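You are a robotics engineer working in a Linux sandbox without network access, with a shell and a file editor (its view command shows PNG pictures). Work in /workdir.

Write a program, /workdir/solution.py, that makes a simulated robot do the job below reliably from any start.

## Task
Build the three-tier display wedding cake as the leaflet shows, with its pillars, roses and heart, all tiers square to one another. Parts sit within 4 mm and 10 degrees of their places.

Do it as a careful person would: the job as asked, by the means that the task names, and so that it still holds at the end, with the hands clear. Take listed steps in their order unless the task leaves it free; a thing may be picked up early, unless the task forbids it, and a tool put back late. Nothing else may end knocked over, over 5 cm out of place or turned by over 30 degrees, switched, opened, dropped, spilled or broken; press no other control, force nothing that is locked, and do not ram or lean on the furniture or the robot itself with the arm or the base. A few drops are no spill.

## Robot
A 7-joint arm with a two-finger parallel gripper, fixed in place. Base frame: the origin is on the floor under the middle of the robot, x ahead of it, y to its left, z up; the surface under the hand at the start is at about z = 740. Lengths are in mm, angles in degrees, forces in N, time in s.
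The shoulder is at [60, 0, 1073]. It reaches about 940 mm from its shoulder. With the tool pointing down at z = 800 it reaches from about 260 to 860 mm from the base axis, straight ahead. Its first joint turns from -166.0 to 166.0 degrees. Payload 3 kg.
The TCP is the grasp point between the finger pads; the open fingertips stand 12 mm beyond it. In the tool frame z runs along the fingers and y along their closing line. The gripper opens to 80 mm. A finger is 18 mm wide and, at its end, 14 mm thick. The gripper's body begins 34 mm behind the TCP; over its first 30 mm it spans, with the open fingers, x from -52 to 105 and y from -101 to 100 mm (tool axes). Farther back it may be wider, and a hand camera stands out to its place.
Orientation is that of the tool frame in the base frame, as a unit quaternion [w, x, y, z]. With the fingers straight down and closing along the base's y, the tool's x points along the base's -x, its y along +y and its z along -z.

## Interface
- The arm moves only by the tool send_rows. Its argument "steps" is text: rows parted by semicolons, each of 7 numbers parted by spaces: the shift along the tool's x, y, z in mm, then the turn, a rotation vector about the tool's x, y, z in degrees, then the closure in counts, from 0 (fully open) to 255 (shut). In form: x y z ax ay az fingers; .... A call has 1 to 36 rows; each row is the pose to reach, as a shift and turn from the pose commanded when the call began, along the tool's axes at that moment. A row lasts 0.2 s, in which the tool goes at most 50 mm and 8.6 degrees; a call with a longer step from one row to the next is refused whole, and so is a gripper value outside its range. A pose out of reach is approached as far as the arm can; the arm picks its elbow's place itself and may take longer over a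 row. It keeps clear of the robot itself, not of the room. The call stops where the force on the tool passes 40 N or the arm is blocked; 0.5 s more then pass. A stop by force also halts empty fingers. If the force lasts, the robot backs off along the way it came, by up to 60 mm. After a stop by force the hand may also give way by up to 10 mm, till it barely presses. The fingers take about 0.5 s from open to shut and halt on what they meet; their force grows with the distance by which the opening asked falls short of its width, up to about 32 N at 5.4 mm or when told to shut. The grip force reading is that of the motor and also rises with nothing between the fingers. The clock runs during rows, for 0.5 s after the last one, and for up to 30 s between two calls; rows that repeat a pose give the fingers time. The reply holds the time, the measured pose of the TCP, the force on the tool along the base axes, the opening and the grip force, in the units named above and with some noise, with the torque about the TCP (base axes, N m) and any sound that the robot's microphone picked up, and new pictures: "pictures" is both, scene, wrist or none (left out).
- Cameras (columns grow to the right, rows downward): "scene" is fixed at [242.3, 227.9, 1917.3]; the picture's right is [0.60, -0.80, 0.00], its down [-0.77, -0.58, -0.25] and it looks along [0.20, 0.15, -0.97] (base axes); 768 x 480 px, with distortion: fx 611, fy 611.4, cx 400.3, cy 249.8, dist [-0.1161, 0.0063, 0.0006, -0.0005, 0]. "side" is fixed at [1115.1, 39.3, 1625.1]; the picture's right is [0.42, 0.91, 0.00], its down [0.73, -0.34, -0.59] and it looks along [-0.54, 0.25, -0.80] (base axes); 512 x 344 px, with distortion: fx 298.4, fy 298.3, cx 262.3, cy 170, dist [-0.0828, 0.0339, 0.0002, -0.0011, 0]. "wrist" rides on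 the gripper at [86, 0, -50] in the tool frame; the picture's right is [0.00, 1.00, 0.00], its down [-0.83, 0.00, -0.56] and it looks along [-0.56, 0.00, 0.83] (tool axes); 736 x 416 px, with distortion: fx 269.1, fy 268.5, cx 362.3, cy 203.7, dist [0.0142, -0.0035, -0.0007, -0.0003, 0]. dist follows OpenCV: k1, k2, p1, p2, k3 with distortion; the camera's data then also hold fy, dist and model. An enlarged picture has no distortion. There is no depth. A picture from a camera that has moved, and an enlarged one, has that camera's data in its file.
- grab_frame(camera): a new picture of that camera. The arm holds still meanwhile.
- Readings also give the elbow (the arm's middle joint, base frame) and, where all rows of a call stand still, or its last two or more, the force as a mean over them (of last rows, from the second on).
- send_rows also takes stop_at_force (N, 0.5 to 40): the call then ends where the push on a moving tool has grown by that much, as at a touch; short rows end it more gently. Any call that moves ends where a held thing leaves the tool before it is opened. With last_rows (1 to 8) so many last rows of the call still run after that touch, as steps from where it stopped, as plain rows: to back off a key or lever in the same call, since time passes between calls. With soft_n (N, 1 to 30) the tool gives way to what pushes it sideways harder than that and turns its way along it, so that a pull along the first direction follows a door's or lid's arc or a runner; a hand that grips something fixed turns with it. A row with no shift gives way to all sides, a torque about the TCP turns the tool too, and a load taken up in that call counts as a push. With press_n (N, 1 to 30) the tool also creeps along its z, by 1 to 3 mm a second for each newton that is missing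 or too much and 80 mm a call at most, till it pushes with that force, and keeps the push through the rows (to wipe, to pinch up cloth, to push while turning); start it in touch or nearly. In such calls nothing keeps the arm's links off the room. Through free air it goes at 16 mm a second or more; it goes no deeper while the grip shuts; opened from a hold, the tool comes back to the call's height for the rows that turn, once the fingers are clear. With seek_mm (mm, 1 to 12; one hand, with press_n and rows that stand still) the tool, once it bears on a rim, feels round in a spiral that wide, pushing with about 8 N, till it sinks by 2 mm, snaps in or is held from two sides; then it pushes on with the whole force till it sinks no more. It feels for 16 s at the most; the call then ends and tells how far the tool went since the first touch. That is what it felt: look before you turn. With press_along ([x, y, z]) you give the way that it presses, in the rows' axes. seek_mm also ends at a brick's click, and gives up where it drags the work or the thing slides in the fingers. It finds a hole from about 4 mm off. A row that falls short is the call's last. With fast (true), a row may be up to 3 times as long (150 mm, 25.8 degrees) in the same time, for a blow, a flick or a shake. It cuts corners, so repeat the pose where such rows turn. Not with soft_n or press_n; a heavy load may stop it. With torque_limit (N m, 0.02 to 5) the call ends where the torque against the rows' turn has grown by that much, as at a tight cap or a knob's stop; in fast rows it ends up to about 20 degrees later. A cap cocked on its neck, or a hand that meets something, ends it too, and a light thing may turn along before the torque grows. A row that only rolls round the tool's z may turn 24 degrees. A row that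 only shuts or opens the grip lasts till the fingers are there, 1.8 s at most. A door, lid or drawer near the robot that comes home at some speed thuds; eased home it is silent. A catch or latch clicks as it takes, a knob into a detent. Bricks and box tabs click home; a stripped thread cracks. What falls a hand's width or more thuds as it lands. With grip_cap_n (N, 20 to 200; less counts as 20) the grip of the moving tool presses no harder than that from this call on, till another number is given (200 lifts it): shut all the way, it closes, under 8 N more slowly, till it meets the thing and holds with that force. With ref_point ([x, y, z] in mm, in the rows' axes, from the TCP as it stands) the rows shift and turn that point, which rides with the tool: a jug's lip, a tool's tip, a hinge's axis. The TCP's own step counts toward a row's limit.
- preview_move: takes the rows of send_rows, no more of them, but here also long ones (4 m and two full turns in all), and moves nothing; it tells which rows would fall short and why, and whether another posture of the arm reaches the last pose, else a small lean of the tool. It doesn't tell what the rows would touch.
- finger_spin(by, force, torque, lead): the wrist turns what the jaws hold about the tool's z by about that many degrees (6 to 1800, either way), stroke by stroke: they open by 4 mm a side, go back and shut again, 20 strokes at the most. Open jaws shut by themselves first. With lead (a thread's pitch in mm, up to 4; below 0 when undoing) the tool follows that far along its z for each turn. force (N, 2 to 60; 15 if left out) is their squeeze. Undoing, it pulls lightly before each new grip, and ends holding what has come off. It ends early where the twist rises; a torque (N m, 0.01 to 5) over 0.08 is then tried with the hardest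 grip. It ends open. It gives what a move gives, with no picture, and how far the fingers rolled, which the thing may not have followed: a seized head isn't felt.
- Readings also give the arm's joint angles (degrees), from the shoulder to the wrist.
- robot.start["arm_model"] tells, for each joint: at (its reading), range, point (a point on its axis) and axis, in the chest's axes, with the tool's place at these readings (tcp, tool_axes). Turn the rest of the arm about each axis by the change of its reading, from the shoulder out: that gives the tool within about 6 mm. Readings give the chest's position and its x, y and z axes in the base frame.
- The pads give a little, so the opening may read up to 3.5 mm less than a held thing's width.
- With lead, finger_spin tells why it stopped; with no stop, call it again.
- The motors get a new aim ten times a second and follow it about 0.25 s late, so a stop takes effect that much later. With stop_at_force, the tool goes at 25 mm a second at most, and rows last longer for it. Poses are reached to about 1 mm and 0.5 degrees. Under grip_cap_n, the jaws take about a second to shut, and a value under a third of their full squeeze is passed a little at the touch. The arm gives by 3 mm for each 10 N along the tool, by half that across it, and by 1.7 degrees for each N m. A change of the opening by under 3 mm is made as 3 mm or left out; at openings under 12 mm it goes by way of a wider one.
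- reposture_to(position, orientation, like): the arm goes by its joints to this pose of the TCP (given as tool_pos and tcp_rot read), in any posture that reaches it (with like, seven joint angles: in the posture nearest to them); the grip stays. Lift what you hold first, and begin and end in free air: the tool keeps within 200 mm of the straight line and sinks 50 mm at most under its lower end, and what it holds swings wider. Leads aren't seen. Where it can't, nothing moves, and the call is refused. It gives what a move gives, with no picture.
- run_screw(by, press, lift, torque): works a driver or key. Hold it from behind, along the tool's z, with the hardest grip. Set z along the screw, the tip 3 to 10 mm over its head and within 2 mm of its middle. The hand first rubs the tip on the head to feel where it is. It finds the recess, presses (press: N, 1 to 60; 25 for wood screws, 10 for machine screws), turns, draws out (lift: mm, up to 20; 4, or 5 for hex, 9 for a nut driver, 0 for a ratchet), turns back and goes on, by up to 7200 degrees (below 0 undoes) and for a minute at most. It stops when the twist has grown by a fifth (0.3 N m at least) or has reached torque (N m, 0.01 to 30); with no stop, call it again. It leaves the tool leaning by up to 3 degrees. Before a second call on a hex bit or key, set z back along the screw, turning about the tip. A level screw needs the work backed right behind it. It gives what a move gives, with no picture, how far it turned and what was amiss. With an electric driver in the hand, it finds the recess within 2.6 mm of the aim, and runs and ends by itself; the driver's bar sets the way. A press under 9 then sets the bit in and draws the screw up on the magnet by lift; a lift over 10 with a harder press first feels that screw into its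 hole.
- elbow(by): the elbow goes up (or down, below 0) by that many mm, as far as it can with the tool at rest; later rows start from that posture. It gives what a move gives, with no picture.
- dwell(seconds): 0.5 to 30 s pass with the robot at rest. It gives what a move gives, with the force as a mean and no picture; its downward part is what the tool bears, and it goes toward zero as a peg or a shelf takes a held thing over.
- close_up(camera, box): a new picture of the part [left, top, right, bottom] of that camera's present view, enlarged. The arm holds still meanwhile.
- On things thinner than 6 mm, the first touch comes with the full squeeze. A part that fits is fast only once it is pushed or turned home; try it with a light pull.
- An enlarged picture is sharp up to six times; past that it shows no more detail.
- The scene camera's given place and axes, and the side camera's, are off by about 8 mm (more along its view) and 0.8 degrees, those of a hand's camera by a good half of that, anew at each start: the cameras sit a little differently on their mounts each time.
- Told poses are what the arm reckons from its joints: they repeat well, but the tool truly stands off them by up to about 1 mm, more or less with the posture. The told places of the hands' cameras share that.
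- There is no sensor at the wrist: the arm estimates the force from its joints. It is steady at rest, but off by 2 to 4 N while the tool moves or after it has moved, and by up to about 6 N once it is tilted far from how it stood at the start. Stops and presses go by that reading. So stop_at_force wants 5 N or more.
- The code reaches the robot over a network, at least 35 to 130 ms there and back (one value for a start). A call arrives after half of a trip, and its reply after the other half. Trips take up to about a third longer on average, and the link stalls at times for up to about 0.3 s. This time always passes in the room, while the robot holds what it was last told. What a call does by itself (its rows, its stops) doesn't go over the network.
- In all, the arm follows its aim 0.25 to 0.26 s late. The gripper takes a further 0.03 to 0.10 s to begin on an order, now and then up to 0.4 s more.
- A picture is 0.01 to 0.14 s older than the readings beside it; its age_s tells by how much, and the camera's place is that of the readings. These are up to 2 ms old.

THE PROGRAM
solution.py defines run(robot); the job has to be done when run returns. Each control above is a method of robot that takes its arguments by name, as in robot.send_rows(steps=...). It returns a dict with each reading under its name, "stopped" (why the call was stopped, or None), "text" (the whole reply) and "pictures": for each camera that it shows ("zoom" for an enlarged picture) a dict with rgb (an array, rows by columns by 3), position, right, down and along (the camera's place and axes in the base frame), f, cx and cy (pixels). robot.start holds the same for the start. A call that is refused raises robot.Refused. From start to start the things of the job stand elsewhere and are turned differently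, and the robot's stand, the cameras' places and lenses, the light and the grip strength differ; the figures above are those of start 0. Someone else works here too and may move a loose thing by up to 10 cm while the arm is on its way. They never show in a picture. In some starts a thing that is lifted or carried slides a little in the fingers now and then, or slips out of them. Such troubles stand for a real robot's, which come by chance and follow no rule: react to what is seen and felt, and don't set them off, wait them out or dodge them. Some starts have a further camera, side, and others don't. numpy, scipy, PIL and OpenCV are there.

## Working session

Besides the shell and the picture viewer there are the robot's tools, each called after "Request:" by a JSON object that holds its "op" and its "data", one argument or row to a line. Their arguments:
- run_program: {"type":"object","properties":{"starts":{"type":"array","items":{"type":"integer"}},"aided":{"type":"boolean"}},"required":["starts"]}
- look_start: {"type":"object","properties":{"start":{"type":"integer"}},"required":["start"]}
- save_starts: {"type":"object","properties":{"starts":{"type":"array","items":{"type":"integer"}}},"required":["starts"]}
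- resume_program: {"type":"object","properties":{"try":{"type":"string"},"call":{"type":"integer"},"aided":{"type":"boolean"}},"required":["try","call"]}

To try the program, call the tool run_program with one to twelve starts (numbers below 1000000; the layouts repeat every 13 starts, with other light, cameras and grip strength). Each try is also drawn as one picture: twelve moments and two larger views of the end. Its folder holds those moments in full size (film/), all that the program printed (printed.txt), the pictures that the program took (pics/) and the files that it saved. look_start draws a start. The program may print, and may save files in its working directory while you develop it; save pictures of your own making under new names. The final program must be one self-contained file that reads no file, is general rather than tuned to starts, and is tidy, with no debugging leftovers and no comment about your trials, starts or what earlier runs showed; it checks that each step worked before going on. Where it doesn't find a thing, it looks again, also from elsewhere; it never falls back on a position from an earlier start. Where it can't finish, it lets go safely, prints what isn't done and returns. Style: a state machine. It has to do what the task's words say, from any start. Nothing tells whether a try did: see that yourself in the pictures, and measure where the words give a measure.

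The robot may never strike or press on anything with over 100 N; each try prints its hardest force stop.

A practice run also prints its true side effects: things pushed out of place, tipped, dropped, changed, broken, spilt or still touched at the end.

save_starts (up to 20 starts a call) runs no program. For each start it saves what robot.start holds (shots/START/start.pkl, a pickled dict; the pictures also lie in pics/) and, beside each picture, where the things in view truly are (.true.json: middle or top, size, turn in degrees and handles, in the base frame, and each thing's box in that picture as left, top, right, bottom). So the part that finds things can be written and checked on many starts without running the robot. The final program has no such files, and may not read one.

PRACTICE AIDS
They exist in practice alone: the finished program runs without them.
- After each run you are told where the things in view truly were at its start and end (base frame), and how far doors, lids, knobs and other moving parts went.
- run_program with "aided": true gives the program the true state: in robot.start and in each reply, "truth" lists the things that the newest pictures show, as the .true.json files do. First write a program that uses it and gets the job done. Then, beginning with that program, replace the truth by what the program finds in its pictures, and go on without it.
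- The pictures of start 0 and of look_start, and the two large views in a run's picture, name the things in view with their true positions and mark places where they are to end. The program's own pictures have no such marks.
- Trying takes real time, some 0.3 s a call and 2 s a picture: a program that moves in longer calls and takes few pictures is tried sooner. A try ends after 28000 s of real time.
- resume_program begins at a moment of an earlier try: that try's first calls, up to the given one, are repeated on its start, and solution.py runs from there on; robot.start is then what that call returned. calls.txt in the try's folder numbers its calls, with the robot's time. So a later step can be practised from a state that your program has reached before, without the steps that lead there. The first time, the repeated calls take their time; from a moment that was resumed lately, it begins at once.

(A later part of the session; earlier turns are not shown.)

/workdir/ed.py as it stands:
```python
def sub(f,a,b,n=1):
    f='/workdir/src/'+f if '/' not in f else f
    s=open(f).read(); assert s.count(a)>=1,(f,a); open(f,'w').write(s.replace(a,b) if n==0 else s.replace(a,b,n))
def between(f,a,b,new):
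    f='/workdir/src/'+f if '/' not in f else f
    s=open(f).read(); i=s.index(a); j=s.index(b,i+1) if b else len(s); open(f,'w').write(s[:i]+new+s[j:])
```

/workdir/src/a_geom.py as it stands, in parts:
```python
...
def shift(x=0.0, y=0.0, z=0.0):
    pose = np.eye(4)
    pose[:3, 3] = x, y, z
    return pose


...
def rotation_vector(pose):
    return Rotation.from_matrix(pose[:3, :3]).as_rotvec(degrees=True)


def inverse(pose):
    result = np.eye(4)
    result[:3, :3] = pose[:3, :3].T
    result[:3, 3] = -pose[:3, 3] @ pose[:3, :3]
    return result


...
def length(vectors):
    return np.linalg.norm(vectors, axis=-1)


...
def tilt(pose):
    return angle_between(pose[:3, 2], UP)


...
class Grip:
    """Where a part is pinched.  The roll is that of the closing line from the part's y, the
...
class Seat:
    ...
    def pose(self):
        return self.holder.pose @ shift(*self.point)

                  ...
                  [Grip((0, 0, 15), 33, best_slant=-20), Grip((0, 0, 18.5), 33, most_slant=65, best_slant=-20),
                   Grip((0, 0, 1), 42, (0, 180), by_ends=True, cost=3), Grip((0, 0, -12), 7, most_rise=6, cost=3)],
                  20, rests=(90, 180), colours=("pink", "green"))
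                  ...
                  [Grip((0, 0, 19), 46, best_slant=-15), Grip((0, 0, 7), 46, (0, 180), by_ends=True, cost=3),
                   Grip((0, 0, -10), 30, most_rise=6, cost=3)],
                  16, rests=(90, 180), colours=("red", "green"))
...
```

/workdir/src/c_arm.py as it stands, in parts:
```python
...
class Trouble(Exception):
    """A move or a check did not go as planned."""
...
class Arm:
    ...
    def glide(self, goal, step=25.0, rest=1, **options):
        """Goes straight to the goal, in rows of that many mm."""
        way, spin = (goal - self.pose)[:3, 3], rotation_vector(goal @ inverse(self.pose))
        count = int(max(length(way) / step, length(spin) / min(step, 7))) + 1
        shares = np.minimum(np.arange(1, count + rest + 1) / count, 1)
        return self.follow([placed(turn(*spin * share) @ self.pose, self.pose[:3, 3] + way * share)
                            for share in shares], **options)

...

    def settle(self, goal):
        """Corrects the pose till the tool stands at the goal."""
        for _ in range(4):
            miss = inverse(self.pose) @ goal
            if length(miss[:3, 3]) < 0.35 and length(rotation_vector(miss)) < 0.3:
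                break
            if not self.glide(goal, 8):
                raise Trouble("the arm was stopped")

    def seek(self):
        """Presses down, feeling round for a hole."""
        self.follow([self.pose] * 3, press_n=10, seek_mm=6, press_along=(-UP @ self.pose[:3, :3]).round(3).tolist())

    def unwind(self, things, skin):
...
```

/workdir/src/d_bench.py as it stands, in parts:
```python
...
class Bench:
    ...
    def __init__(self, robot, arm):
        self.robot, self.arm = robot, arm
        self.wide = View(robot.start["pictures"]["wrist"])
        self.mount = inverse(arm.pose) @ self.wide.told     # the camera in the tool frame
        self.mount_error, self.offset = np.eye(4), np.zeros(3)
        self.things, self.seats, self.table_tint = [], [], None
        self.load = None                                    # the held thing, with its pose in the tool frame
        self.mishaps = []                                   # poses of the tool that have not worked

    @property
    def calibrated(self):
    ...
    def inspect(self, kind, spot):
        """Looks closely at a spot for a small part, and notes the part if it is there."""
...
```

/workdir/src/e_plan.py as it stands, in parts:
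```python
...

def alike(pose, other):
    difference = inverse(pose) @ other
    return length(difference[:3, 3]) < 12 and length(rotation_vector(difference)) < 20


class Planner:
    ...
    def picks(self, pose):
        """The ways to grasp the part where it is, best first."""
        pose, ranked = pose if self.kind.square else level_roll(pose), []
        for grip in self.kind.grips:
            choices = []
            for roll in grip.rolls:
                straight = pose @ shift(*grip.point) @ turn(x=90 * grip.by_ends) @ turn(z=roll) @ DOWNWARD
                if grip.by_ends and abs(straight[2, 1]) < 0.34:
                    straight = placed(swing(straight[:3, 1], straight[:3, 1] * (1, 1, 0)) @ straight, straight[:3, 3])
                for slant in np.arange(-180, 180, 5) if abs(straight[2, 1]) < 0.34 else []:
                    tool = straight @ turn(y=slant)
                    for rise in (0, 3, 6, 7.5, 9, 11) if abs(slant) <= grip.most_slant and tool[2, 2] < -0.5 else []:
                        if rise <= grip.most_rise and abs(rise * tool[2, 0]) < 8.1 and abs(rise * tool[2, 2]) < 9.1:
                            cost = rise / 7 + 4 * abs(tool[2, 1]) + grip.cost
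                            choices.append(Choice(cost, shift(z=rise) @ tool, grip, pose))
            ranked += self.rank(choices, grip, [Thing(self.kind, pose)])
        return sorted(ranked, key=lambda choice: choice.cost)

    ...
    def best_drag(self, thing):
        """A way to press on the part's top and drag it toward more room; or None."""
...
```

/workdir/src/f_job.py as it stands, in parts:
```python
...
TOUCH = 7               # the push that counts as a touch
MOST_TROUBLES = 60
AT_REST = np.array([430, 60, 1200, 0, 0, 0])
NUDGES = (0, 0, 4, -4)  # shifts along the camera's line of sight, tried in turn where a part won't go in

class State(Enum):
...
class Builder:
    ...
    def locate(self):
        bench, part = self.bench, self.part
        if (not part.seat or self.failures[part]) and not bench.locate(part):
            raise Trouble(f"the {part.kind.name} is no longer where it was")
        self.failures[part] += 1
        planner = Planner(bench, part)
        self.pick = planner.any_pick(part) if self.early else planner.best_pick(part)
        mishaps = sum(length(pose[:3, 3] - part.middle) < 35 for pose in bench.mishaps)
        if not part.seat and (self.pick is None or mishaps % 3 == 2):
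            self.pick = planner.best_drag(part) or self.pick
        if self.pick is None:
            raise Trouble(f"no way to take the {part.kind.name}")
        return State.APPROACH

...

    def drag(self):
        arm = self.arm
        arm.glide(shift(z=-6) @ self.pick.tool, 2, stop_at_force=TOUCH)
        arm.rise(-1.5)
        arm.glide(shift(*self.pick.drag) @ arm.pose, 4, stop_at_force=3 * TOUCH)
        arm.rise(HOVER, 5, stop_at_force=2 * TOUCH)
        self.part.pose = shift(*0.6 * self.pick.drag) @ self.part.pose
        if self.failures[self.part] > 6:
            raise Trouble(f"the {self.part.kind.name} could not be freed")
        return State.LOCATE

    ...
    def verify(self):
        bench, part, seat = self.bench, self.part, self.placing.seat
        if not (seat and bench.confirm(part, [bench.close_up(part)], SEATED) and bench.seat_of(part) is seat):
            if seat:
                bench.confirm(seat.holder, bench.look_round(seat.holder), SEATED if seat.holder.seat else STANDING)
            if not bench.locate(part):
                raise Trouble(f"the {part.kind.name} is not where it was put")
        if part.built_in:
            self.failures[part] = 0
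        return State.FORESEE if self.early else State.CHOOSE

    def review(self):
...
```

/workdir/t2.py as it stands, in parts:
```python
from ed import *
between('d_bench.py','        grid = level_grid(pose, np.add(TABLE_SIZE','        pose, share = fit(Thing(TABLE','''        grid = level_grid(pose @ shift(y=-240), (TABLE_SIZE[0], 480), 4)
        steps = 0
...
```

```bash
cd /workdir && cat src/b_vision.py; cat dev/log.py dev/tr.py | head -150
```

```text
# ------------------------------------------------------------------------------ vision

# How each colour stands out from its surroundings in (brightness, redness, blueness).
CONTRAST = {"dark": (-1, 0, 0), "white": (0.6, 0, 1.5), "pink": (0, 1, 1.5), "red": (0, 1, 0.5),
            "green": (0, -2, -0.5), "gold": (0, 0, -1.5), "teal": (0, -2, 0), "brown": (0, 5, 0),
            "wood": (0, 0.5, -1.5)}
# Each colour's (redness, blueness), less that of the table.
TINT = {"wood": (0, 0), "brown": (0.16, -0.08), "teal": (-0.36, 0.14), "white": (-0.12, 0.16), "pink": (0.35, 0.3),
        "red": (0.95, 0.4), "green": (-0.32, -0.24), "gold": (0.12, -0.55)}
# How far petals and leaves stray from their model.
ROUGHNESS = {"pink": 1.0, "red": 1.3, "green": 2.0}


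def likeness(tints, colour):
    """From -1 to 1: how much nearer the tints are to this colour than to any other."""
    gaps = {name: length(tints - np.float32(tint)) for name, tint in TINT.items()}
    own = gaps.pop(colour)
    return np.clip((np.min(list(gaps.values()), 0) - own) / 0.1, -1, 1)


def hidden_from(eye, points, things, skip=None):
    """Which points have one of the things between them and the eye."""
    ways, reach = unit(eye - points), length(eye - points)
    blocked = np.zeros(len(points), bool)
    for thing in things:
        start, way = transform(inverse(thing.pose), points), ways @ thing.pose[:3, :3]
        for solid in thing.kind.body:
            run = np.clip(((solid.middle - start) * way).sum(1), 0, reach)
            near = np.flatnonzero(~blocked & (length(start + way * run[:, None] - solid.middle) < solid.radius))
            if solid is not skip and len(near):
                run = np.maximum(run[near] - solid.radius, 1.5)
                for _ in range(12):
                    gap = solid.distance(start[near] + way[near] * run[:, None])
                    blocked[near] |= gap < 0
                    run = np.minimum(run + np.maximum(gap, 1.5), reach[near])
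    return blocked


class View:
    """A picture with its camera's pose.  The hand lists the fingers and what they hold."""

    def __init__(self, picture, hand=()):
        self.told = shift(*picture["position"])
        axes = np.array([picture["right"], picture["down"], picture["along"]]).T
        self.told[:3, :3] = Rotation.from_matrix(axes).as_matrix()
        self.pose, self.hand = self.told, hand
        self.focal = np.array([picture["f"], picture.get("fy", picture["f"])])
        self.centre = np.array([picture["cx"], picture["cy"]])
        self.lens = picture.get("dist")
        self.rgb = np.asarray(picture["rgb"])
        self.size = np.array(self.rgb.shape[1::-1])
        smooth = cv2.GaussianBlur(self.rgb.astype(np.float32), (0, 0), 0.7) + 12
        self.features = np.dstack([smooth.mean(2), np.log(smooth[..., 0] / smooth[..., 1]),
                                   np.log(smooth[..., 2] / smooth[..., 1])])

    @property
    def eye(self):
        return self.pose[:3, 3]

    def project(self, points, pose=None):
        local = transform(inverse(self.pose if pose is None else pose), points)
        ray = np.clip(local[..., :2] / np.maximum(local[..., 2:], 1), -1.6, 1.6)
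        if self.lens is not None:
            k1, k2, p1, p2 = self.lens[:4]
            square = (ray ** 2).sum(-1, keepdims=True)
            ray = ray * (1 + k1 * square + k2 * square ** 2 + 2 * (ray @ [p2, p1])[..., None]) + square * [p2, p1]
        return ray * self.focal + self.centre

    def pixels_per_mm(self, points):
        return self.focal[0] / np.maximum((points - self.eye) @ self.pose[:3, 2], 1)

    def shows(self, pixels, margin=2):
        return ((pixels > margin) & (pixels < self.size - 1 - margin)).all(-1)

    def sample(self, pixels, image=None):
        image = self.features if image is None else image
        return cv2.remap(image, pixels.astype(np.float32), None, cv2.INTER_LINEAR, borderMode=cv2.BORDER_REPLICATE)

    def heights(self, things):
        """For each pixel, the top of the highest thing or finger that it shows."""
        image = np.zeros(self.rgb.shape[:2], np.float32)
        pieces = [transform(thing.pose, solid.corners) for thing in [*things, *self.hand]
                  if thing.kind not in (TABLE, WALLS) for solid in thing.kind.body]
        for corners in sorted(pieces, key=lambda corners: corners[:, 2].max()):
            hull = cv2.convexHull(np.int32(np.round(self.project(corners))))
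            cv2.fillConvexPoly(image, hull, corners[:, 2].max())
        return cv2.dilate(image, np.ones((5, 5)))

    def flatten(self, grid, things=()):
        """The features at the points of a grid, and where no finger or higher thing is in the way."""
        pixels = self.project(grid)
        return self.sample(pixels), self.shows(pixels) & (self.sample(pixels, self.heights(things)) < grid[..., 2])

    def outline(self, thing, others):
        """The thing's visible edge points, a row each: place and direction in its own frame,
        contrast and roughness."""
        eye = transform(inverse(thing.pose), self.eye)
        rows = [np.zeros((0, 10))]
        for solid in thing.kind.solids:
            if solid.colour is None or solid.flat and unit(eye - solid.middle) @ solid.frame[:3, 2] < 0.2:
                continue
            loop = solid.corners
            if not solid.flat:
                pixels = self.project(transform(thing.pose, loop)).astype(np.float32)
                loop = loop[cv2.convexHull(pixels, clockwise=True, returnPoints=False)[:, 0]]
            points, ways = along_loop(loop, max(1.2, np.ptp(loop, axis=0).max() / 30))
            keep = ~hidden_from(self.eye, transform(thing.pose, points), [thing], solid)
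            for other in thing.kind.body:
                if other is not solid and not solid.flat:
                    keep &= other.distance(points) > 0.3
            look = np.tile([*CONTRAST[solid.colour], ROUGHNESS.get(solid.colour, 0)], (len(points), 1))
            rows.append(np.hstack([points, ways, look])[keep])
        rows = np.vstack(rows)
        points = transform(thing.pose, rows[:, :3])
        others = [*others, *(one for one in self.hand if one.kind is not thing.kind)]
        return rows[self.shows(self.project(points)) & ~hidden_from(self.eye, points, others)]

    def find_edges(self, pose, outline, reach):
        """Looks across the outline for the likeliest edges.  Gives their pixels, their normals,
        their merits from 0 to 1 and the picture's scale at each."""
        points, contrasts = transform(pose, outline[:, :3]), outline[:, None, 6:9]
        pixels, scale = self.project(points), self.pixels_per_mm(points)
        along = unit(self.project(transform(pose, outline[:, :3] + 0.1 * outline[:, 3:6])) - pixels)
        normals = along[:, ::-1] * [-1, 1]
        step = np.maximum(np.maximum(reach, 2 * outline[:, 9]) * scale / 12, 0.35)
        offsets = np.arange(-14, 15)
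        lines = pixels[:, None] + normals[:, None] * (step[:, None] * offsets)[..., None]
        sideways = (along * np.maximum(0.4 * scale, 1)[:, None])[:, None]
        profile = np.mean([self.sample(lines + k * sideways) for k in (-1, -0.5, 0, 0.5, 1)], 0)
        change = (profile[:, :-2] - profile[:, 2:]) * np.maximum(1.2 / step, 1)[:, None, None]
        change[..., 0] /= profile[..., 0].mean(1, keepdims=True)
        change[outline[:, 9] > 0, :, 0] *= 0.2
        strength = np.maximum((change * contrasts).sum(2), 0) + 0.5 * length(change)
        before, here, after = strength[:, :-2], strength[:, 1:-1], strength[:, 2:]
        merit = np.where((here >= before) & (here > after), here / (here + 0.2), 0)
        best = np.argmax(merit * np.exp(-0.5 * (offsets[2:-2] / 8) ** 2), 1)
        before, here, after, merit = (a[np.arange(len(best)), best] for a in (before, here, after, merit))
        between = np.clip(0.5 * (after - before) / np.maximum(2 * here - before - after, 1e-9), -1, 1)
        return pixels + normals * ((offsets[2:-2][best] + between) * step)[:, None], normals, merit, scale


def nudged(pose, change, frame):
    """The pose shifted by change[:3] and turned by change[3:], both in the frame."""
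    return frame @ shift(*change[:3]) @ turn(*change[3:6]) @ inverse(frame) @ pose


def fit(thing, views, others, spread, reaches=(3, 1.5, 0.8), frame=None):
    """Fits a thing to the edges in the views, held near its pose by the spread of each of its six
    freedoms (in the frame, or else about its middle); a seventh lets rough outlines swell or shrink.
    Gives the pose and the share of its outline that lies on edges, NaN if too little of it shows."""
    change, spread = np.zeros(7), np.r_[spread, 1.0]
    frame = shift(*thing.middle) if frame is None else frame
    for reach in reaches:
        trial = Thing(thing.kind, nudged(thing.pose, change, frame))
        outlines = [(view, view.outline(trial, others)) for view in views]
        seen = [(view, outline, *view.find_edges(trial.pose, outline, reach))
                for view, outline in outlines if len(outline) > 5]
        if sum(len(s[1]) for s in seen) < 20:
            return thing.pose, np.nan

        def misses(change):
            pose = nudged(thing.pose, change, frame)
            return np.concatenate([((view.project(transform(pose, outline[:, :3])) - found) * normals).sum(1) / scale
                                   + change[6] * (outline[:, 9] > 0)
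                                   for view, outline, found, normals, _, scale in seen])

        merit = np.concatenate([s[4] for s in seen])
        grain = np.concatenate([np.maximum(np.maximum(reach / 5, s[1][:, 9]), 0.5 / s[5]) for s in seen])
        miss = base = misses(change)
        slopes, start = np.stack([(misses(change + 0.01 * step) - base) / 0.01 for step in np.eye(7)], 1), change
        for widen in (4, 2, 1, 1, 1, 1):
            weight = merit / ((widen * grain) ** 2 + miss ** 2) * min(1, 60 * len(seen) / len(miss))
            change = start + np.linalg.solve(slopes.T * weight @ slopes + np.diag(spread ** -2),
                                             -slopes.T * weight @ base - start / spread ** 2)
            miss = base + slopes @ (change - start)
    worth = np.concatenate([np.where(s[1][:, 9] > 0, 0.4, 1) for s in seen])
    return nudged(thing.pose, change, frame), float(np.average((merit > 0.2) & (abs(miss) < 2.5 * grain), weights=worth))


def level_grid(area, size, cell):
    """Points that cover a level rectangle about the pose area."""
    x, y = np.meshgrid(*(np.arange(-side / 2, side / 2, cell) for side in size))
    return transform(area, np.stack([x, y, np.zeros_like(x)], -1)).astype(np.float32)


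def find_level(kind, views, area, size, cell, turns):
    """Matches a kind's flat marks all over a rectangle of its support: the best few scores with their poses."""
    marks = [solid for solid in kind.solids if solid.flat]
    height = marks[0].corners[:, 2].min()
    grid = level_grid(area @ shift(z=height), size, cell)
    slopes, count = np.zeros((2, *grid.shape[:2]), np.float32), np.zeros(grid.shape[:2], np.float32)
    for view in views:
        image, counts = view.flatten(grid)
        image[..., 0] = np.log(image[..., 0])
        image = cv2.GaussianBlur(image @ np.float32(CONTRAST[marks[0].colour]), (0, 0), 1.2)
        slope = np.array(np.gradient(image)[::-1])
        slopes += counts * slope / (np.hypot(*slope) + 0.02)
        count += counts
    slopes /= count + 0.5
    points, normals = [], []
    for mark in marks:
        point, way = along_loop(mark.corners, cell)
        level = point[:, 2] < height + 2
        points.append(point[level])
        normals.append(np.cross(UP, way[level]) * (-1 if mark.colour == "dark" else 1))
    points, normals = np.vstack(points), np.vstack(normals)
    reach = int(length(points[:, :2]).max() / cell) + 1
    best, yaws = np.zeros_like(count), np.zeros_like(count)
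    for yaw in turns:
        columns, rows = np.round(transform(turn(z=yaw), points)[:, :2] / cell).astype(int).T + reach
        score = 0
        for slope, part in zip(slopes, transform(turn(z=yaw), normals).T):
            kernel = np.zeros((2 * reach + 1,) * 2, np.float32)
            np.add.at(kernel, (rows, columns), part / len(points))
            score = score + cv2.filter2D(slope, -1, kernel, borderType=cv2.BORDER_CONSTANT)
        yaws[score > best], best = yaw, np.maximum(best, score)
    return [(score, placed(area @ turn(z=yaws[peak]), grid[peak] - height * UP))
            for score, peak in peaks(best, grid, 6 * cell, 4)]


def peaks(scores, grid, spacing, count):
    """The highest scores on a grid that lie so far apart, each with its index."""
    for _ in range(count):
        peak = np.unravel_index(scores.argmax(), scores.shape)
        yield float(scores[peak]), peak
        scores = scores * (length(grid[..., :2] - grid[peak][:2]) > spacing)


def best_fit(kind, found, views, others, spread, reaches):
    """Of the scored poses, the one that a kind fits best, and its share of edges.  The smaller
    the kind, the more easily it scores by chance."""
    best = 0, None, 0
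    for score, pose in found:
        if score > max(0.2 + 13 / kind.radius, 0.6 * max(found, key=FIRST)[0]):
            pose, share = fit(Thing(kind, pose), views, others, spread, reaches)
            best = max(best, (np.nan_to_num(share) + score, pose, share), key=FIRST)
    return best[1:]


def match(kind, views, others, table_tint, poses, offsets):
    """Scores a part's colours and outline in each of the poses (all with the same middle),
    shifted by each of the offsets.  A perfect match in all views scores about 1."""
    middle = transform(poses[0], kind.middle)
    solids = [solid for solid in kind.body if solid.colour]
    colours = sorted({solid.colour for solid in solids})
    cell = kind.radius / 24
    slack = int(1.3 * length(offsets).max() / cell) + 2
    scores, area = np.zeros((len(poses), len(offsets))), 0
    for view in views:
        plane = placed(view.pose, middle)
        back, depth = inverse(view.pose), (middle - view.eye) @ view.pose[:3, 2]

        def cells(points):
            local = transform(back, points)
            return (local[..., :2] * depth / local[..., 2:] - transform(back, middle)[:2]) / cell

        grid = level_grid(plane, [(64 + 2 * slack) * cell] * 2, cell)
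        pixels = view.project(grid)
        blur = max(0.4 * cell * view.pixels_per_mm(middle), 0.3)
        image = view.sample(pixels, cv2.GaussianBlur(view.features, (0, 0), blur))
        image[..., 0] = np.log(image[..., 0])
        edges = length(np.hypot(*np.gradient(image, axis=(0, 1))))
        edges = cv2.GaussianBlur(edges / (edges + 0.04), (0, 0), 0.7)
        layers = np.dstack([likeness(image[..., 1:] - table_tint, colour) for colour in colours]
                           + [2 * (edges - edges.mean())])
        higher = [thing for thing in others if thing.corners[:, 2].max() > middle[2]]
        lifted = (grid + 12 * unit(view.eye - grid)).reshape(-1, 3)
        layers[hidden_from(view.eye, lifted, [*higher, *view.hand]).reshape(grid.shape[:2]) | ~view.shows(pixels)] = 0
        columns, rows = np.clip(np.round(cells(middle + offsets)).astype(int) + slack, 0, 2 * slack).T
        for index, pose in enumerate(poses):
            labels, rise = np.zeros((64, 64), np.uint8), transform(inverse(pose), view.eye)[2]
            for solid in sorted(solids, key=lambda solid: -abs(solid.middle[2] - rise)):
                hull = cv2.convexHull(np.int32(16 * (cells(transform(pose, solid.corners)) + 32)))
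                cv2.fillConvexPoly(labels, hull, 1 + colours.index(solid.colour), shift=4)
            rim = (labels > 0) & (cv2.erode(labels, np.ones((2, 2))) == 0)
            template = np.dstack([labels == 1 + k for k in range(len(colours))] + [rim]).astype(np.float32)
            scores[index] += cv2.matchTemplate(layers.astype(np.float32), template, cv2.TM_CCORR)[rows, columns]
            area += np.count_nonzero(labels) / len(poses)
    return scores / area


def lattice(reach, step):
    """Points of a cubic grid within a ball."""
    line = np.arange(-(reach // step), reach // step + 1) * step
    points = np.stack(np.meshgrid(line, line, line), -1).reshape(-1, 3)
    return points[length(points) <= reach]


def find_loose(kind, views, others, table_tint, near):
    """The pose of a small part that lies any way round near a point, its match and its share of edges."""
    rank = np.arange(160) + 0.5
    poses = [turn(z=137.508 * k) @ turn(y=np.degrees(np.arccos(1 - k / 80))) @ turn(z=roll)
             for k in rank for roll in (range(0, 180, 36) if kind.square else [0])]
    offsets = lattice(kind.radius, kind.radius / 12)
    tweaks = [turn(*way) for way in lattice(12, 6 if kind.square else 4.5) if kind.square or way[2] == 0]
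    centred = shift(*-kind.middle)
    scores = match(kind, views, others, table_tint, [shift(*near) @ pose @ centred for pose in poses], offsets)
    results = []
    for index in np.argsort(-scores.max(1)):
        if all(angle_between(poses[index][:3, 2], other[0][:3, 2]) > 35 for other in results):
            middle, fine = near + offsets[scores[index].argmax()], lattice(kind.radius / 6, kind.radius / 24)
            trials = [shift(*middle) @ poses[index] @ tweak @ centred for tweak in tweaks]
            score = match(kind, views, others, table_tint, trials, fine)
            trial, offset = np.unravel_index(score.argmax(), score.shape)
            pose, share = fit(Thing(kind, shift(*fine[offset]) @ trials[trial]), views, others, (2, 2, 2, 6, 6, 6))
            results.append((pose, score.max(), np.nan_to_num(share)))
            if len(results) == 3:
                break
    return max(results, key=lambda result: result[1] + result[2])


import pickle as _pk, time as _tm
np.set_printoptions(precision=2,suppress=True,linewidth=200)
LOG=dict(views=[],events=[])
def pp(T): return '%s yaw %.1f tilt %.1f'%(T[:3,3],bearing(T[:3,0]),tilt(T))
_dbg=open('debug.txt','w') if __name__!='solution' or True else None
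def dbg(*a): print('[%d v%d cpu%.0f]'%(LOG.get('calls',0),len(LOG['views']),_tm.process_time()),*a,file=_dbg,flush=True)
def _dump(b): return [(t.kind.name,t.pose.copy(),(t.seat.holder.kind.name,t.seat.point) if t.seat else None) for t in b.things]
_pic=Bench.picture
def _picture(self,points=None):
    v=_pic(self,points); v.index=len(LOG['views']); LOG['bench']=None
    LOG['views'].append(dict(told=v.told,pose=v.pose,f=v.focal[0],tool=self.arm.pose,opening=self.arm.opening,tag=LOG.get('tag'),things=[(t.kind.name,t.pose.copy()) for t in self.things],joints=self.arm.joints))
    LOG['cal']=(self.offset,self.mount,self.mount_error); LOG['tint']=self.table_tint
    return v
Bench.picture=_picture
def _save(): _pk.dump(LOG,open('log.pkl','wb'))
def _short(x):
    if isinstance(x,Thing): return '<%s %s>'%(x.kind.name,pp(x.pose))
    if isinstance(x,Kind): return x.name
    if isinstance(x,View): return 'v%s'%getattr(x,'index','?')
    if isinstance(x,np.ndarray): return pp(x) if x.shape==(4,4) else str(x) if x.size<10 else 'arr'
    if isinstance(x,(list,tuple)): return '['+', '.join(_short(y) for y in x[:7])+']' if not (len(x)>2 and isinstance(x[0],Thing)) else '..'
    if isinstance(x,float): return '%.2f'%x
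    if isinstance(x,(Bench,Arm)): return ''
    if isinstance(x,Seat): return 'seat(%s,%s)'%(x.holder.kind.name,x.point)
    return str(x)[:80]
def _trace(owner,name):
    f=owner[name] if isinstance(owner,dict) else getattr(owner,name)
    def g(*a,**k):
        s=', '.join(_short(x) for x in a)
        try: r=f(*a,**k)
        except Trouble as e: dbg(name,s,'TROUBLE',e); raise
        dbg(name,s,'->',_short(r)); return r
    if isinstance(owner,dict): owner[name]=g
    else: setattr(owner,name,g)
class _Counted:
    def __init__(s,r): s._r=r; s.start=r.start; s.Refused=r.Refused
    def __getattr__(s,n):
        f=getattr(s._r,n)
        def g(**k):
            LOG['calls']=LOG.get('calls',0)+1; r=f(**k)
            if r.get('stopped'): dbg("STOP",n,r["stopped"][:70],r.get('tool_pos'),r.get('ft_force'))
            return r
        return g
_settle=Arm.settle
def _s(self,goal):
    _settle(self,goal); m=inverse(self.pose)@goal
    if length(m[:3,3])>.35 or length(rotation_vector(m))>.3: dbg('   settle miss',(goal-self.pose)[:3,3],rotation_vector(m))
_sk=Arm.seek
def _s3(self):
    p=self.pose; _sk(self); dbg('   seek',(self.pose-p)[:3,3])
Arm.seek=_s3
_ss=Bench.sight_seat
def _s2(self,seat,views):
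    r=_ss(self,seat,views); dbg('   seat seen off by',(r-seat.pose)[:3,3]); return r
Bench.sight_seat=_s2
for n in ('find_large','inspect','spots','locate','confirm'): _trace(Bench,n)
for n in ('find_loose',): _trace(globals(),n)
_fit=fit
def fit(thing,views,others,spread,reaches=(3,1.5,.8),frame=None):
    r=_fit(thing,views,others,spread,reaches,frame)
    if LOG.get('tag') not in ('survey',) and len(views)<=3:
        d=inverse(frame if frame is not None else shift(*thing.middle)); m=d@r[0]@inverse(thing.pose)@inverse(d)
        (frame is None or r[1]>.6) and dbg('   fit',thing.kind.name,_short(views),'hand' if frame is not None else '','share %.2f'%r[1],'d',m[:3,3],rotation_vector(m))
    return r
def _state(name):
    f=getattr(Builder,name)
    def g(self):
        LOG['tag']=name; dbg('==',name,_short(self.part) if name in('locate',) else '')
        try: r=f(self)
        except Exception as e: dbg('   TROUBLE',repr(e)); raise
        finally: LOG['things']=_dump(self.bench)
        if name=='survey': [dbg('     ',_short(t),_short(t.seat)) for t in self.bench.things[2:]]; _save()
        if name=='locate': dbg('   pick',hand_state(self.pick.tool),'cost %.1f'%self.pick.cost,'grip',self.pick.grip.point)
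        if name=='grasp': dbg('   opening',self.arm.opening,'hold',self.hold[:3,3],self.hold[:3,2])
        if name=='carry': dbg('   placing',hand_state(self.placing.tool),'cost %.1f'%self.placing.cost,_short(self.placing.seat))
        if name=='set_down': dbg('   left %.1f'%self.height_left(),(self.aim()-self.arm.pose)[:3,3],self.arm.force,self.arm.opening)
        if name=='verify' and self.part.seat: m=inverse(self.part.seat.pose)@self.part.pose; dbg('   seated',m[:3,3],tilt(m))
        return r
    setattr(Builder,name,g)
for s in State:
    if s is not State.DONE: _state(s.name.lower())
MOST_TROUBLES=int(8)
def run(robot):
    LOG['start']={k:v for k,v in robot.start.items() if k!='pictures'}
    try: Builder(_Counted(robot)).run()
    finally: _save()
```

```bash
cd /workdir && cat lib.py ed.py ev.sh dg.sh; ls; ls runs 2>/dev/null | tail -30
```

```text
import glob,pickle,sys,time
exec(''.join(open(f).read() for f in sorted(glob.glob('/workdir/src/*.py'))))
np.set_printoptions(precision=2,suppress=True,linewidth=170)
CAL=pickle.load(open('/workdir/cal.pkl','rb'))
def oldviews(run,s):
    L=pickle.load(open(f'/workdir/runs/{run}/log.pkl','rb')); out=[]
    for e in L:
        if e.get('cam')=='wrist':
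            T=shift(*e['p']); T[:3,:3]=e['R']
            v=View(e['P'],[Thing(fingers(round(e['w'])),T)]); v.pose=v.told@shift(*CAL[s][4:7])@turn(*CAL[s][7:10]); v.tag=e['tag']; v.e=e; out.append(v)
    return out,L
def draw(v,things,others=(),sc=1,allsol=False,col=(0,255,255)):
    im=cv2.resize(v.rgb,None,fx=sc,fy=sc,interpolation=cv2.INTER_CUBIC) if sc!=1 else v.rgb.copy()
    for t in things:
        if allsol:
            for s in t.kind.solids:
                for r in s.rings:
                    W=transform(t.pose,r)
                    if ((W-v.eye)@v.pose[:3,2]>5).all(): cv2.polylines(im,[np.int32((v.project(W)+.5)*sc*16-8)],True,col,1,cv2.LINE_AA,4)
        else:
            P=v.outline(t,[o for o in others if o is not t])[:,:3]
            for p in v.project(transform(t.pose,P)): cv2.circle(im,tuple(np.int32((p+.5)*sc*16-8)),14,col,-1,cv2.LINE_AA,4)
    return im
def crop(v,im,X,half,out=360,sc=1):
    c=(v.project(np.array(X,float))+.5)*sc-.5; h=half*v.pixels_per_mm(np.array(X,float))*sc; k=out/2/h
    return cv2.warpAffine(im,np.array([[k,0,out/2-k*c[0]],[0,k,out/2-k*c[1]]]),(out,out),flags=cv2.INTER_AREA if k<1 else cv2.INTER_LINEAR)
def sheet(ims,cols=2,f='/workdir/v/m.png'):
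    H=max(i.shape[0] for i in ims);W=max(i.shape[1] for i in ims); o=np.zeros((H*-(-len(ims)//cols),W*cols,3),np.uint8)
    for k,i in enumerate(ims): o[k//cols*H:k//cols*H+i.shape[0],k%cols*W:k%cols*W+i.shape[1]]=i
    cv2.imwrite(f,o[...,::-1])
def pp(T): return '%s yaw %.2f tilt %.2f'%(T[:3,3],bearing(T[:3,0]),tilt(T))
import json,os
KINDS={k.name:k for k in list(globals().values()) if isinstance(k,Kind)}
def runviews(run,sel=None):
    d=glob.glob(f'/workdir/runs/{run}*')[0] if not os.path.isdir(f'/workdir/runs/{run}') else f'/workdir/runs/{run}'
    LOG=pickle.load(open(d+'/log.pkl','rb'))
    fs=[f for f in sorted(glob.glob(d+'/pics/*.json'),key=lambda f:int(os.path.basename(f).split('_')[0])) if not os.path.basename(f).startswith('000') and 'true' not in f and 'side' not in f and 'scene' not in f]
    js=[(f,json.load(open(f))) for f in fs]; out=[]; k=0
    for i,e in enumerate(LOG['views']):
        while k<len(js) and not (abs(np.array(js[k][1]['position'])-e['told'][:3,3]).max()<.06 and abs(js[k][1]['f']-e['f'])<.06): k+=1
        if k==len(js): break
        f,j=js[k]; k+=1
        if sel is not None and not (sel(e) if callable(sel) else i in sel): continue
        j['rgb']=cv2.imread(f[:-4]+'png')[...,::-1].copy()
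        v=View(j,[Thing(fingers(round(e['opening'])),e['tool'])]); v.tag=e['tag']; v.e=e; v.index=i
        v.things=[Thing(KINDS[n],T) for n,T in e['things']]
        if 'cal' in LOG: v.pose=shift(*-LOG['cal'][0])@v.told@LOG['cal'][2]
        out.append(v)
    return out,LOG
def bench_of(run,things=None):
    LOG=pickle.load(open(f'/workdir/runs/{run}/log.pkl','rb')); n=int(run.split('start')[1])%13
    class R: start=pickle.load(open(f'/workdir/shots/{n}/start.pkl','rb'))
    if 'start' in LOG: R.start.update(LOG['start'])
    b=Bench(R,Arm(R)); b.offset,b.mount,b.mount_error=LOG['cal']; b.table_tint=LOG['tint']
    items=things or LOG.get('things') or [(n,P,None) for n,P in LOG['views'][-1]['things']]
    b.things=[Thing(KINDS[n],P) for n,P,_ in items]
    if b.all(RACK): b.seats+=[Seat(k,b.one(RACK),p) for k,p in RACK_HOLES]
    for k,h,P in STEPS:
        if b.all(h): b.seats+=[Seat(k,b.one(h),p) for p in P]
    for t,(n,P,s) in zip(b.things,items):
        if s: t.seat=[x for x in b.seats if x.holder.kind.name==s[0] and x.point==s[1] and x.kind is t.kind][0]
    return b
def sub(f,a,b,n=1):
    f='/workdir/src/'+f if '/' not in f else f
    s=open(f).read(); assert s.count(a)>=1,(f,a); open(f,'w').write(s.replace(a,b) if n==0 else s.replace(a,b,n))
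def between(f,a,b,new):
    f='/workdir/src/'+f if '/' not in f else f
    s=open(f).read(); i=s.index(a); j=s.index(b,i+1) if b else len(s); open(f,'w').write(s[:i]+new+s[j:])
#!/bin/sh
# ev.sh run from to : main events
awk -v a=$2 -v b=$3 '{n=substr($1,2)+0} n>=a&&n<=b' runs/$1/debug.txt | grep -E "pick|STOP|TROUBLE|placing|opening|== locate|seated|seek|find_loose" | sed 's/ cpu[0-9]*//; s/  */ /g; s/the force on the tool//; s/send_rows stopped in//; s/changed by as much as was aske*/touch/; s/\(\.[0-9]\)[0-9]*/\1/g; s/\[v[0-9].*\] ->//' | cut -c1-135
#!/bin/sh
# dg.sh run from to : debug lines between call numbers
awk -v a=$2 -v b=$3 '{n=substr($1,2)+0} n>=a&&n<=b' runs/$1/debug.txt | grep -vE 'confirm ,|^\S+ \S+ \S+ +<' | sed 's/ cpu[0-9]*//; s/  */ /g' | cut -c1-${4:-170}
cal.pkl
cal0.py
cal1.py
dev
dg.sh
dims.py
ed.py
ends.py
ev.sh
lib.py
m2.py
m3.py
meas.py
mk.sh
mont.py
pics
rackdata.py
rosedata.py
runs
shots
sm.py
solution.py
src
start0
summ.py
t.py
t2.py
tabledata.py
v
world.py
014_start26
014_start27
014_start28
014_start30
014_start32
014_start38
015_start44
015_start45
015_start46
015_start47
015_start48
015_start49
015_start50
016_start47
017_start44
017_start47
017_start48
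017_start50
017_start51
017_start55
021_start39
021_start40
021_start41
021_start42
021_start43
021_start50
021_start52
021_start53
021_start54
021_start55
```

```bash
cd /workdir && grep -nE "find_loose|== drag|TROUBLE" runs/021_start43/debug.txt | sed 's/ cpu[0-9]*//; s/  */ /g; s/\(\.[0-9]\)[0-9]*/\1/g' | cut -c1-220 | head -50
```

```text
40:[42 v17] find_loose small rose, [v14, v15, v16], .., [ 0.2 -0.2], [384.5 433.1 751.3] -> [[382.8 435.3 762.9 ] yaw 155.6 tilt 178.3, 0.5, 0.8]
42:[48 v20] find_loose small rose, [v17, v18, v19], .., [ 0.2 -0.2], [155.7 583.5 766.3] -> [[143.8 588.8 762.8] yaw 148.3 tilt 178.9, 0.6, 0.9]
45:[55 v23] find_loose heart, [v20, v21, v22], .., [ 0.2 -0.2], [215.6 801.2 751.3] -> [[222.1 787.8 754.7 ] yaw -153.0 tilt 102.0, 0.8, 0.7]
81:[67 v27] TROUBLE Trouble('the fingers met something')
120:[105 v40] TROUBLE Trouble('the small rose did not come up')
130:[135 v52] find_loose small rose, [v49, v50, v51], .., [ 0.2 -0.2], [387.3 430.3 751.3] -> [[382.8 435.4 763.1] yaw 153.2 tilt 178.6, 0.5, 0.9]
132:[141 v55] find_loose small rose, [v52, v53, v54], .., [ 0.2 -0.2], [147.2 586.4 751.3] -> [[143.1 588.6 762.9 ] yaw 153.1 tilt 178.6, 0.6, 0.9]
168:[153 v59] TROUBLE Trouble('the fingers met something')
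178:[183 v71] find_loose small rose, [v68, v69, v70], .., [ 0.2 -0.2], [384.5 433.1 751.3] -> [[383.0 435.4 762.8] yaw 155.4 tilt 178.5, 0.5, 0.9]
180:[189 v74] find_loose small rose, [v71, v72, v73], .., [ 0.2 -0.2], [144.4 583.5 751.3] -> [[143.2 588.5 762.9] yaw 153.3 tilt 179.3, 0.6, 0.9]
214:[200 v78] == drag 
220:[210 v81] find_loose small rose, [v78, v79, v80], .., [ 0.2 -0.2], [380.0 417.8 761.7] -> [[382.8 435.8 762.8] yaw 152.8 tilt 178.4, 0.5, 0.9]
397:[450 v140] TROUBLE Trouble('the arm was stopped')
406:[476 v152] find_loose small rose, [v149, v150, v151], .., [ 0.2 -0.2], [474.7 297.2 751.3] -> [[476.2 297.3 763.0] yaw 153.5 tilt 179.5, 0.6, 0.9]
442:[487 v156] TROUBLE Trouble('the fingers met something')
477:[521 v169] == drag 
483:[531 v172] find_loose small rose, [v169, v170, v171], .., [ 0.2 -0.2], [467.0 313.1 761.9] -> [[465.7 309.8 763.6] yaw 122.9 tilt 139.3, 0.6, 0.9]
489:[535 v173] == drag 
495:[545 v176] find_loose small rose, [v173, v174, v175], .., [ 0.2 -0.2], [479.7 297.7 762.8] -> [[476.0 297.6 762.7] yaw 151.6 tilt 179.1, 0.6, 0.9]
503:[550 v177] TROUBLE Trouble('the fingers met something')
512:[582 v189] find_loose small rose, [v186, v187, v188], .., [ 0.2 -0.2], [469.1 302.9 766.3] -> [[475.9 297.8 762.6] yaw 150.6 tilt 179.2, 0.6, 0.9]
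548:[594 v193] TROUBLE Trouble('the fingers met something')
557:[622 v205] find_loose small rose, [v202, v203, v204], .., [ 0.2 -0.2], [471.9 300.0 751.3] -> [[475.4 297.6 762.7] yaw 12.4 tilt 178.8, 0.6, 0.9]
591:[633 v209] == drag 
597:[644 v212] find_loose small rose, [v209, v210, v211], .., [ 0.2 -0.2], [466.7 313.2 762.0] -> [[465.0 310.0 763.8] yaw 125.4 tilt 139.3, 0.7, 0.8]
603:[648 v213] == drag 
609:[660 v216] find_loose small rose, [v213, v214, v215], .., [ 0.2 -0.2], [479.0 297.7 763.2] -> [[475.8 297.7 762.9] yaw 154.1 tilt 179.7, 0.6, 0.8]
689:[777 v247] TROUBLE Trouble('the fingers met something')
```

```bash
cd /workdir && cat > t.py <<'EOF'
from ed import *
sub('a_geom.py','Grip((0, 0, -12), 7, most_rise=6, cost=3)]','Grip((0, 0, -18), 7, most_rise=0, cost=6)]')
sub('a_geom.py','Grip((0, 0, -10), 30, most_rise=6, cost=3)]','Grip((0, 0, -16), 30, most_rise=0, cost=6)]')
between('c_arm.py','    def settle(self, goal):','    def seek(self):','''    def settle(self, goal):
        """Corrects the pose till the tool stands at the goal, or something holds it off."""
        before = np.inf
        for _ in range(4):
            step = inverse(self.pose) @ goal
            miss = max(length(step[:3, 3]), 1.2 * length(rotation_vector(step)))
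            if not 0.35 < miss < max(0.6 * before, 1):
                break
            before = miss
            if not self.glide(goal, 8, stop_at_force=20):
                raise Trouble("the arm was stopped")

''')
sub('d_bench.py','''        self.mishaps = []                                   # poses of the tool that have not worked
''','''        self.mishaps = []                                   # poses of the tool that have not worked
        self.tries = Counter()                              # the grips tried since a part last went on the cake
''')
sub('e_plan.py','''def alike(pose, other):''','''def manner(grip, pose):
    """A grip together with roughly how the part lies."""
    return grip, round(tilt(pose) / 45)


def alike(pose, other):''')
sub('e_plan.py','''            choices = []
            for roll in grip.rolls:''','''            choices, worn = [], 2 * max(self.bench.tries[manner(grip, pose)] - 1, 0)
            for roll in grip.rolls:''')
sub('e_plan.py','4 * abs(tool[2, 1]) + grip.cost','4 * abs(tool[2, 1]) + grip.cost + worn')
sub('f_job.py','''        mishaps = sum(length(pose[:3, 3] - part.middle) < 35 for pose in bench.mishaps)
        if not part.seat and (self.pick is None or mishaps % 3 == 2):
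            self.pick = planner.best_drag(part) or self.pick
        if self.pick is None:
            raise Trouble(f"no way to take the {part.kind.name}")
        return State.APPROACH''','''        mishaps = sum(length(pose[:3, 3] - part.middle) < 50 for pose in bench.mishaps)
        if not part.seat and (self.pick is None or mishaps % 4 == 3):
            self.pick = planner.best_drag(part) or self.pick
        if self.pick is None:
            raise Trouble(f"no way to take the {part.kind.name}")
        bench.tries[manner(self.pick.grip, part.pose)] += 1
        return State.APPROACH if sum(bench.tries.values()) < MOST_TRIES else State.GIVE_UP''')
sub('f_job.py','''        self.part.pose = shift(*0.6 * self.pick.drag) @ self.part.pose
        if self.failures[self.part] > 6:
            raise Trouble(f"the {self.part.kind.name} could not be freed")
        return State.LOCATE''','''        self.bench.things.remove(part)
        self.part = part.kind.colours and self.bench.inspect(part.kind, part.middle + self.pick.drag / 2)
        return State.LOCATE if self.part else State.SURVEY''')
sub('f_job.py','''    def drag(self):
        arm = self.arm''','''    def drag(self):
        arm, part = self.arm, self.part''')
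sub('f_job.py','''            self.failures[part] = 0
''','''            self.failures[part] = 0
            bench.tries.clear()
''')
sub('f_job.py','MOST_TROUBLES = 60\n','MOST_TROUBLES = 60\nMOST_TRIES = 30         # grasps in a row that bring no part onto the cake\n')
EOF
python3 t.py && sed -i 's/MOST_TROUBLES=int(8)/MOST_TROUBLES=int(10)/' dev/tr.py && ./mk.sh log tr; rm -f debug.txt; grep -n "MOST_TROUBLES" solution.py; python3 --version
```

```text
1559:MOST_TROUBLES = 60
1610:                state = State.RECOVER if self.troubles < MOST_TROUBLES else State.GIVE_UP
1953:MOST_TROUBLES=int(10)
Python 3.13.15
```

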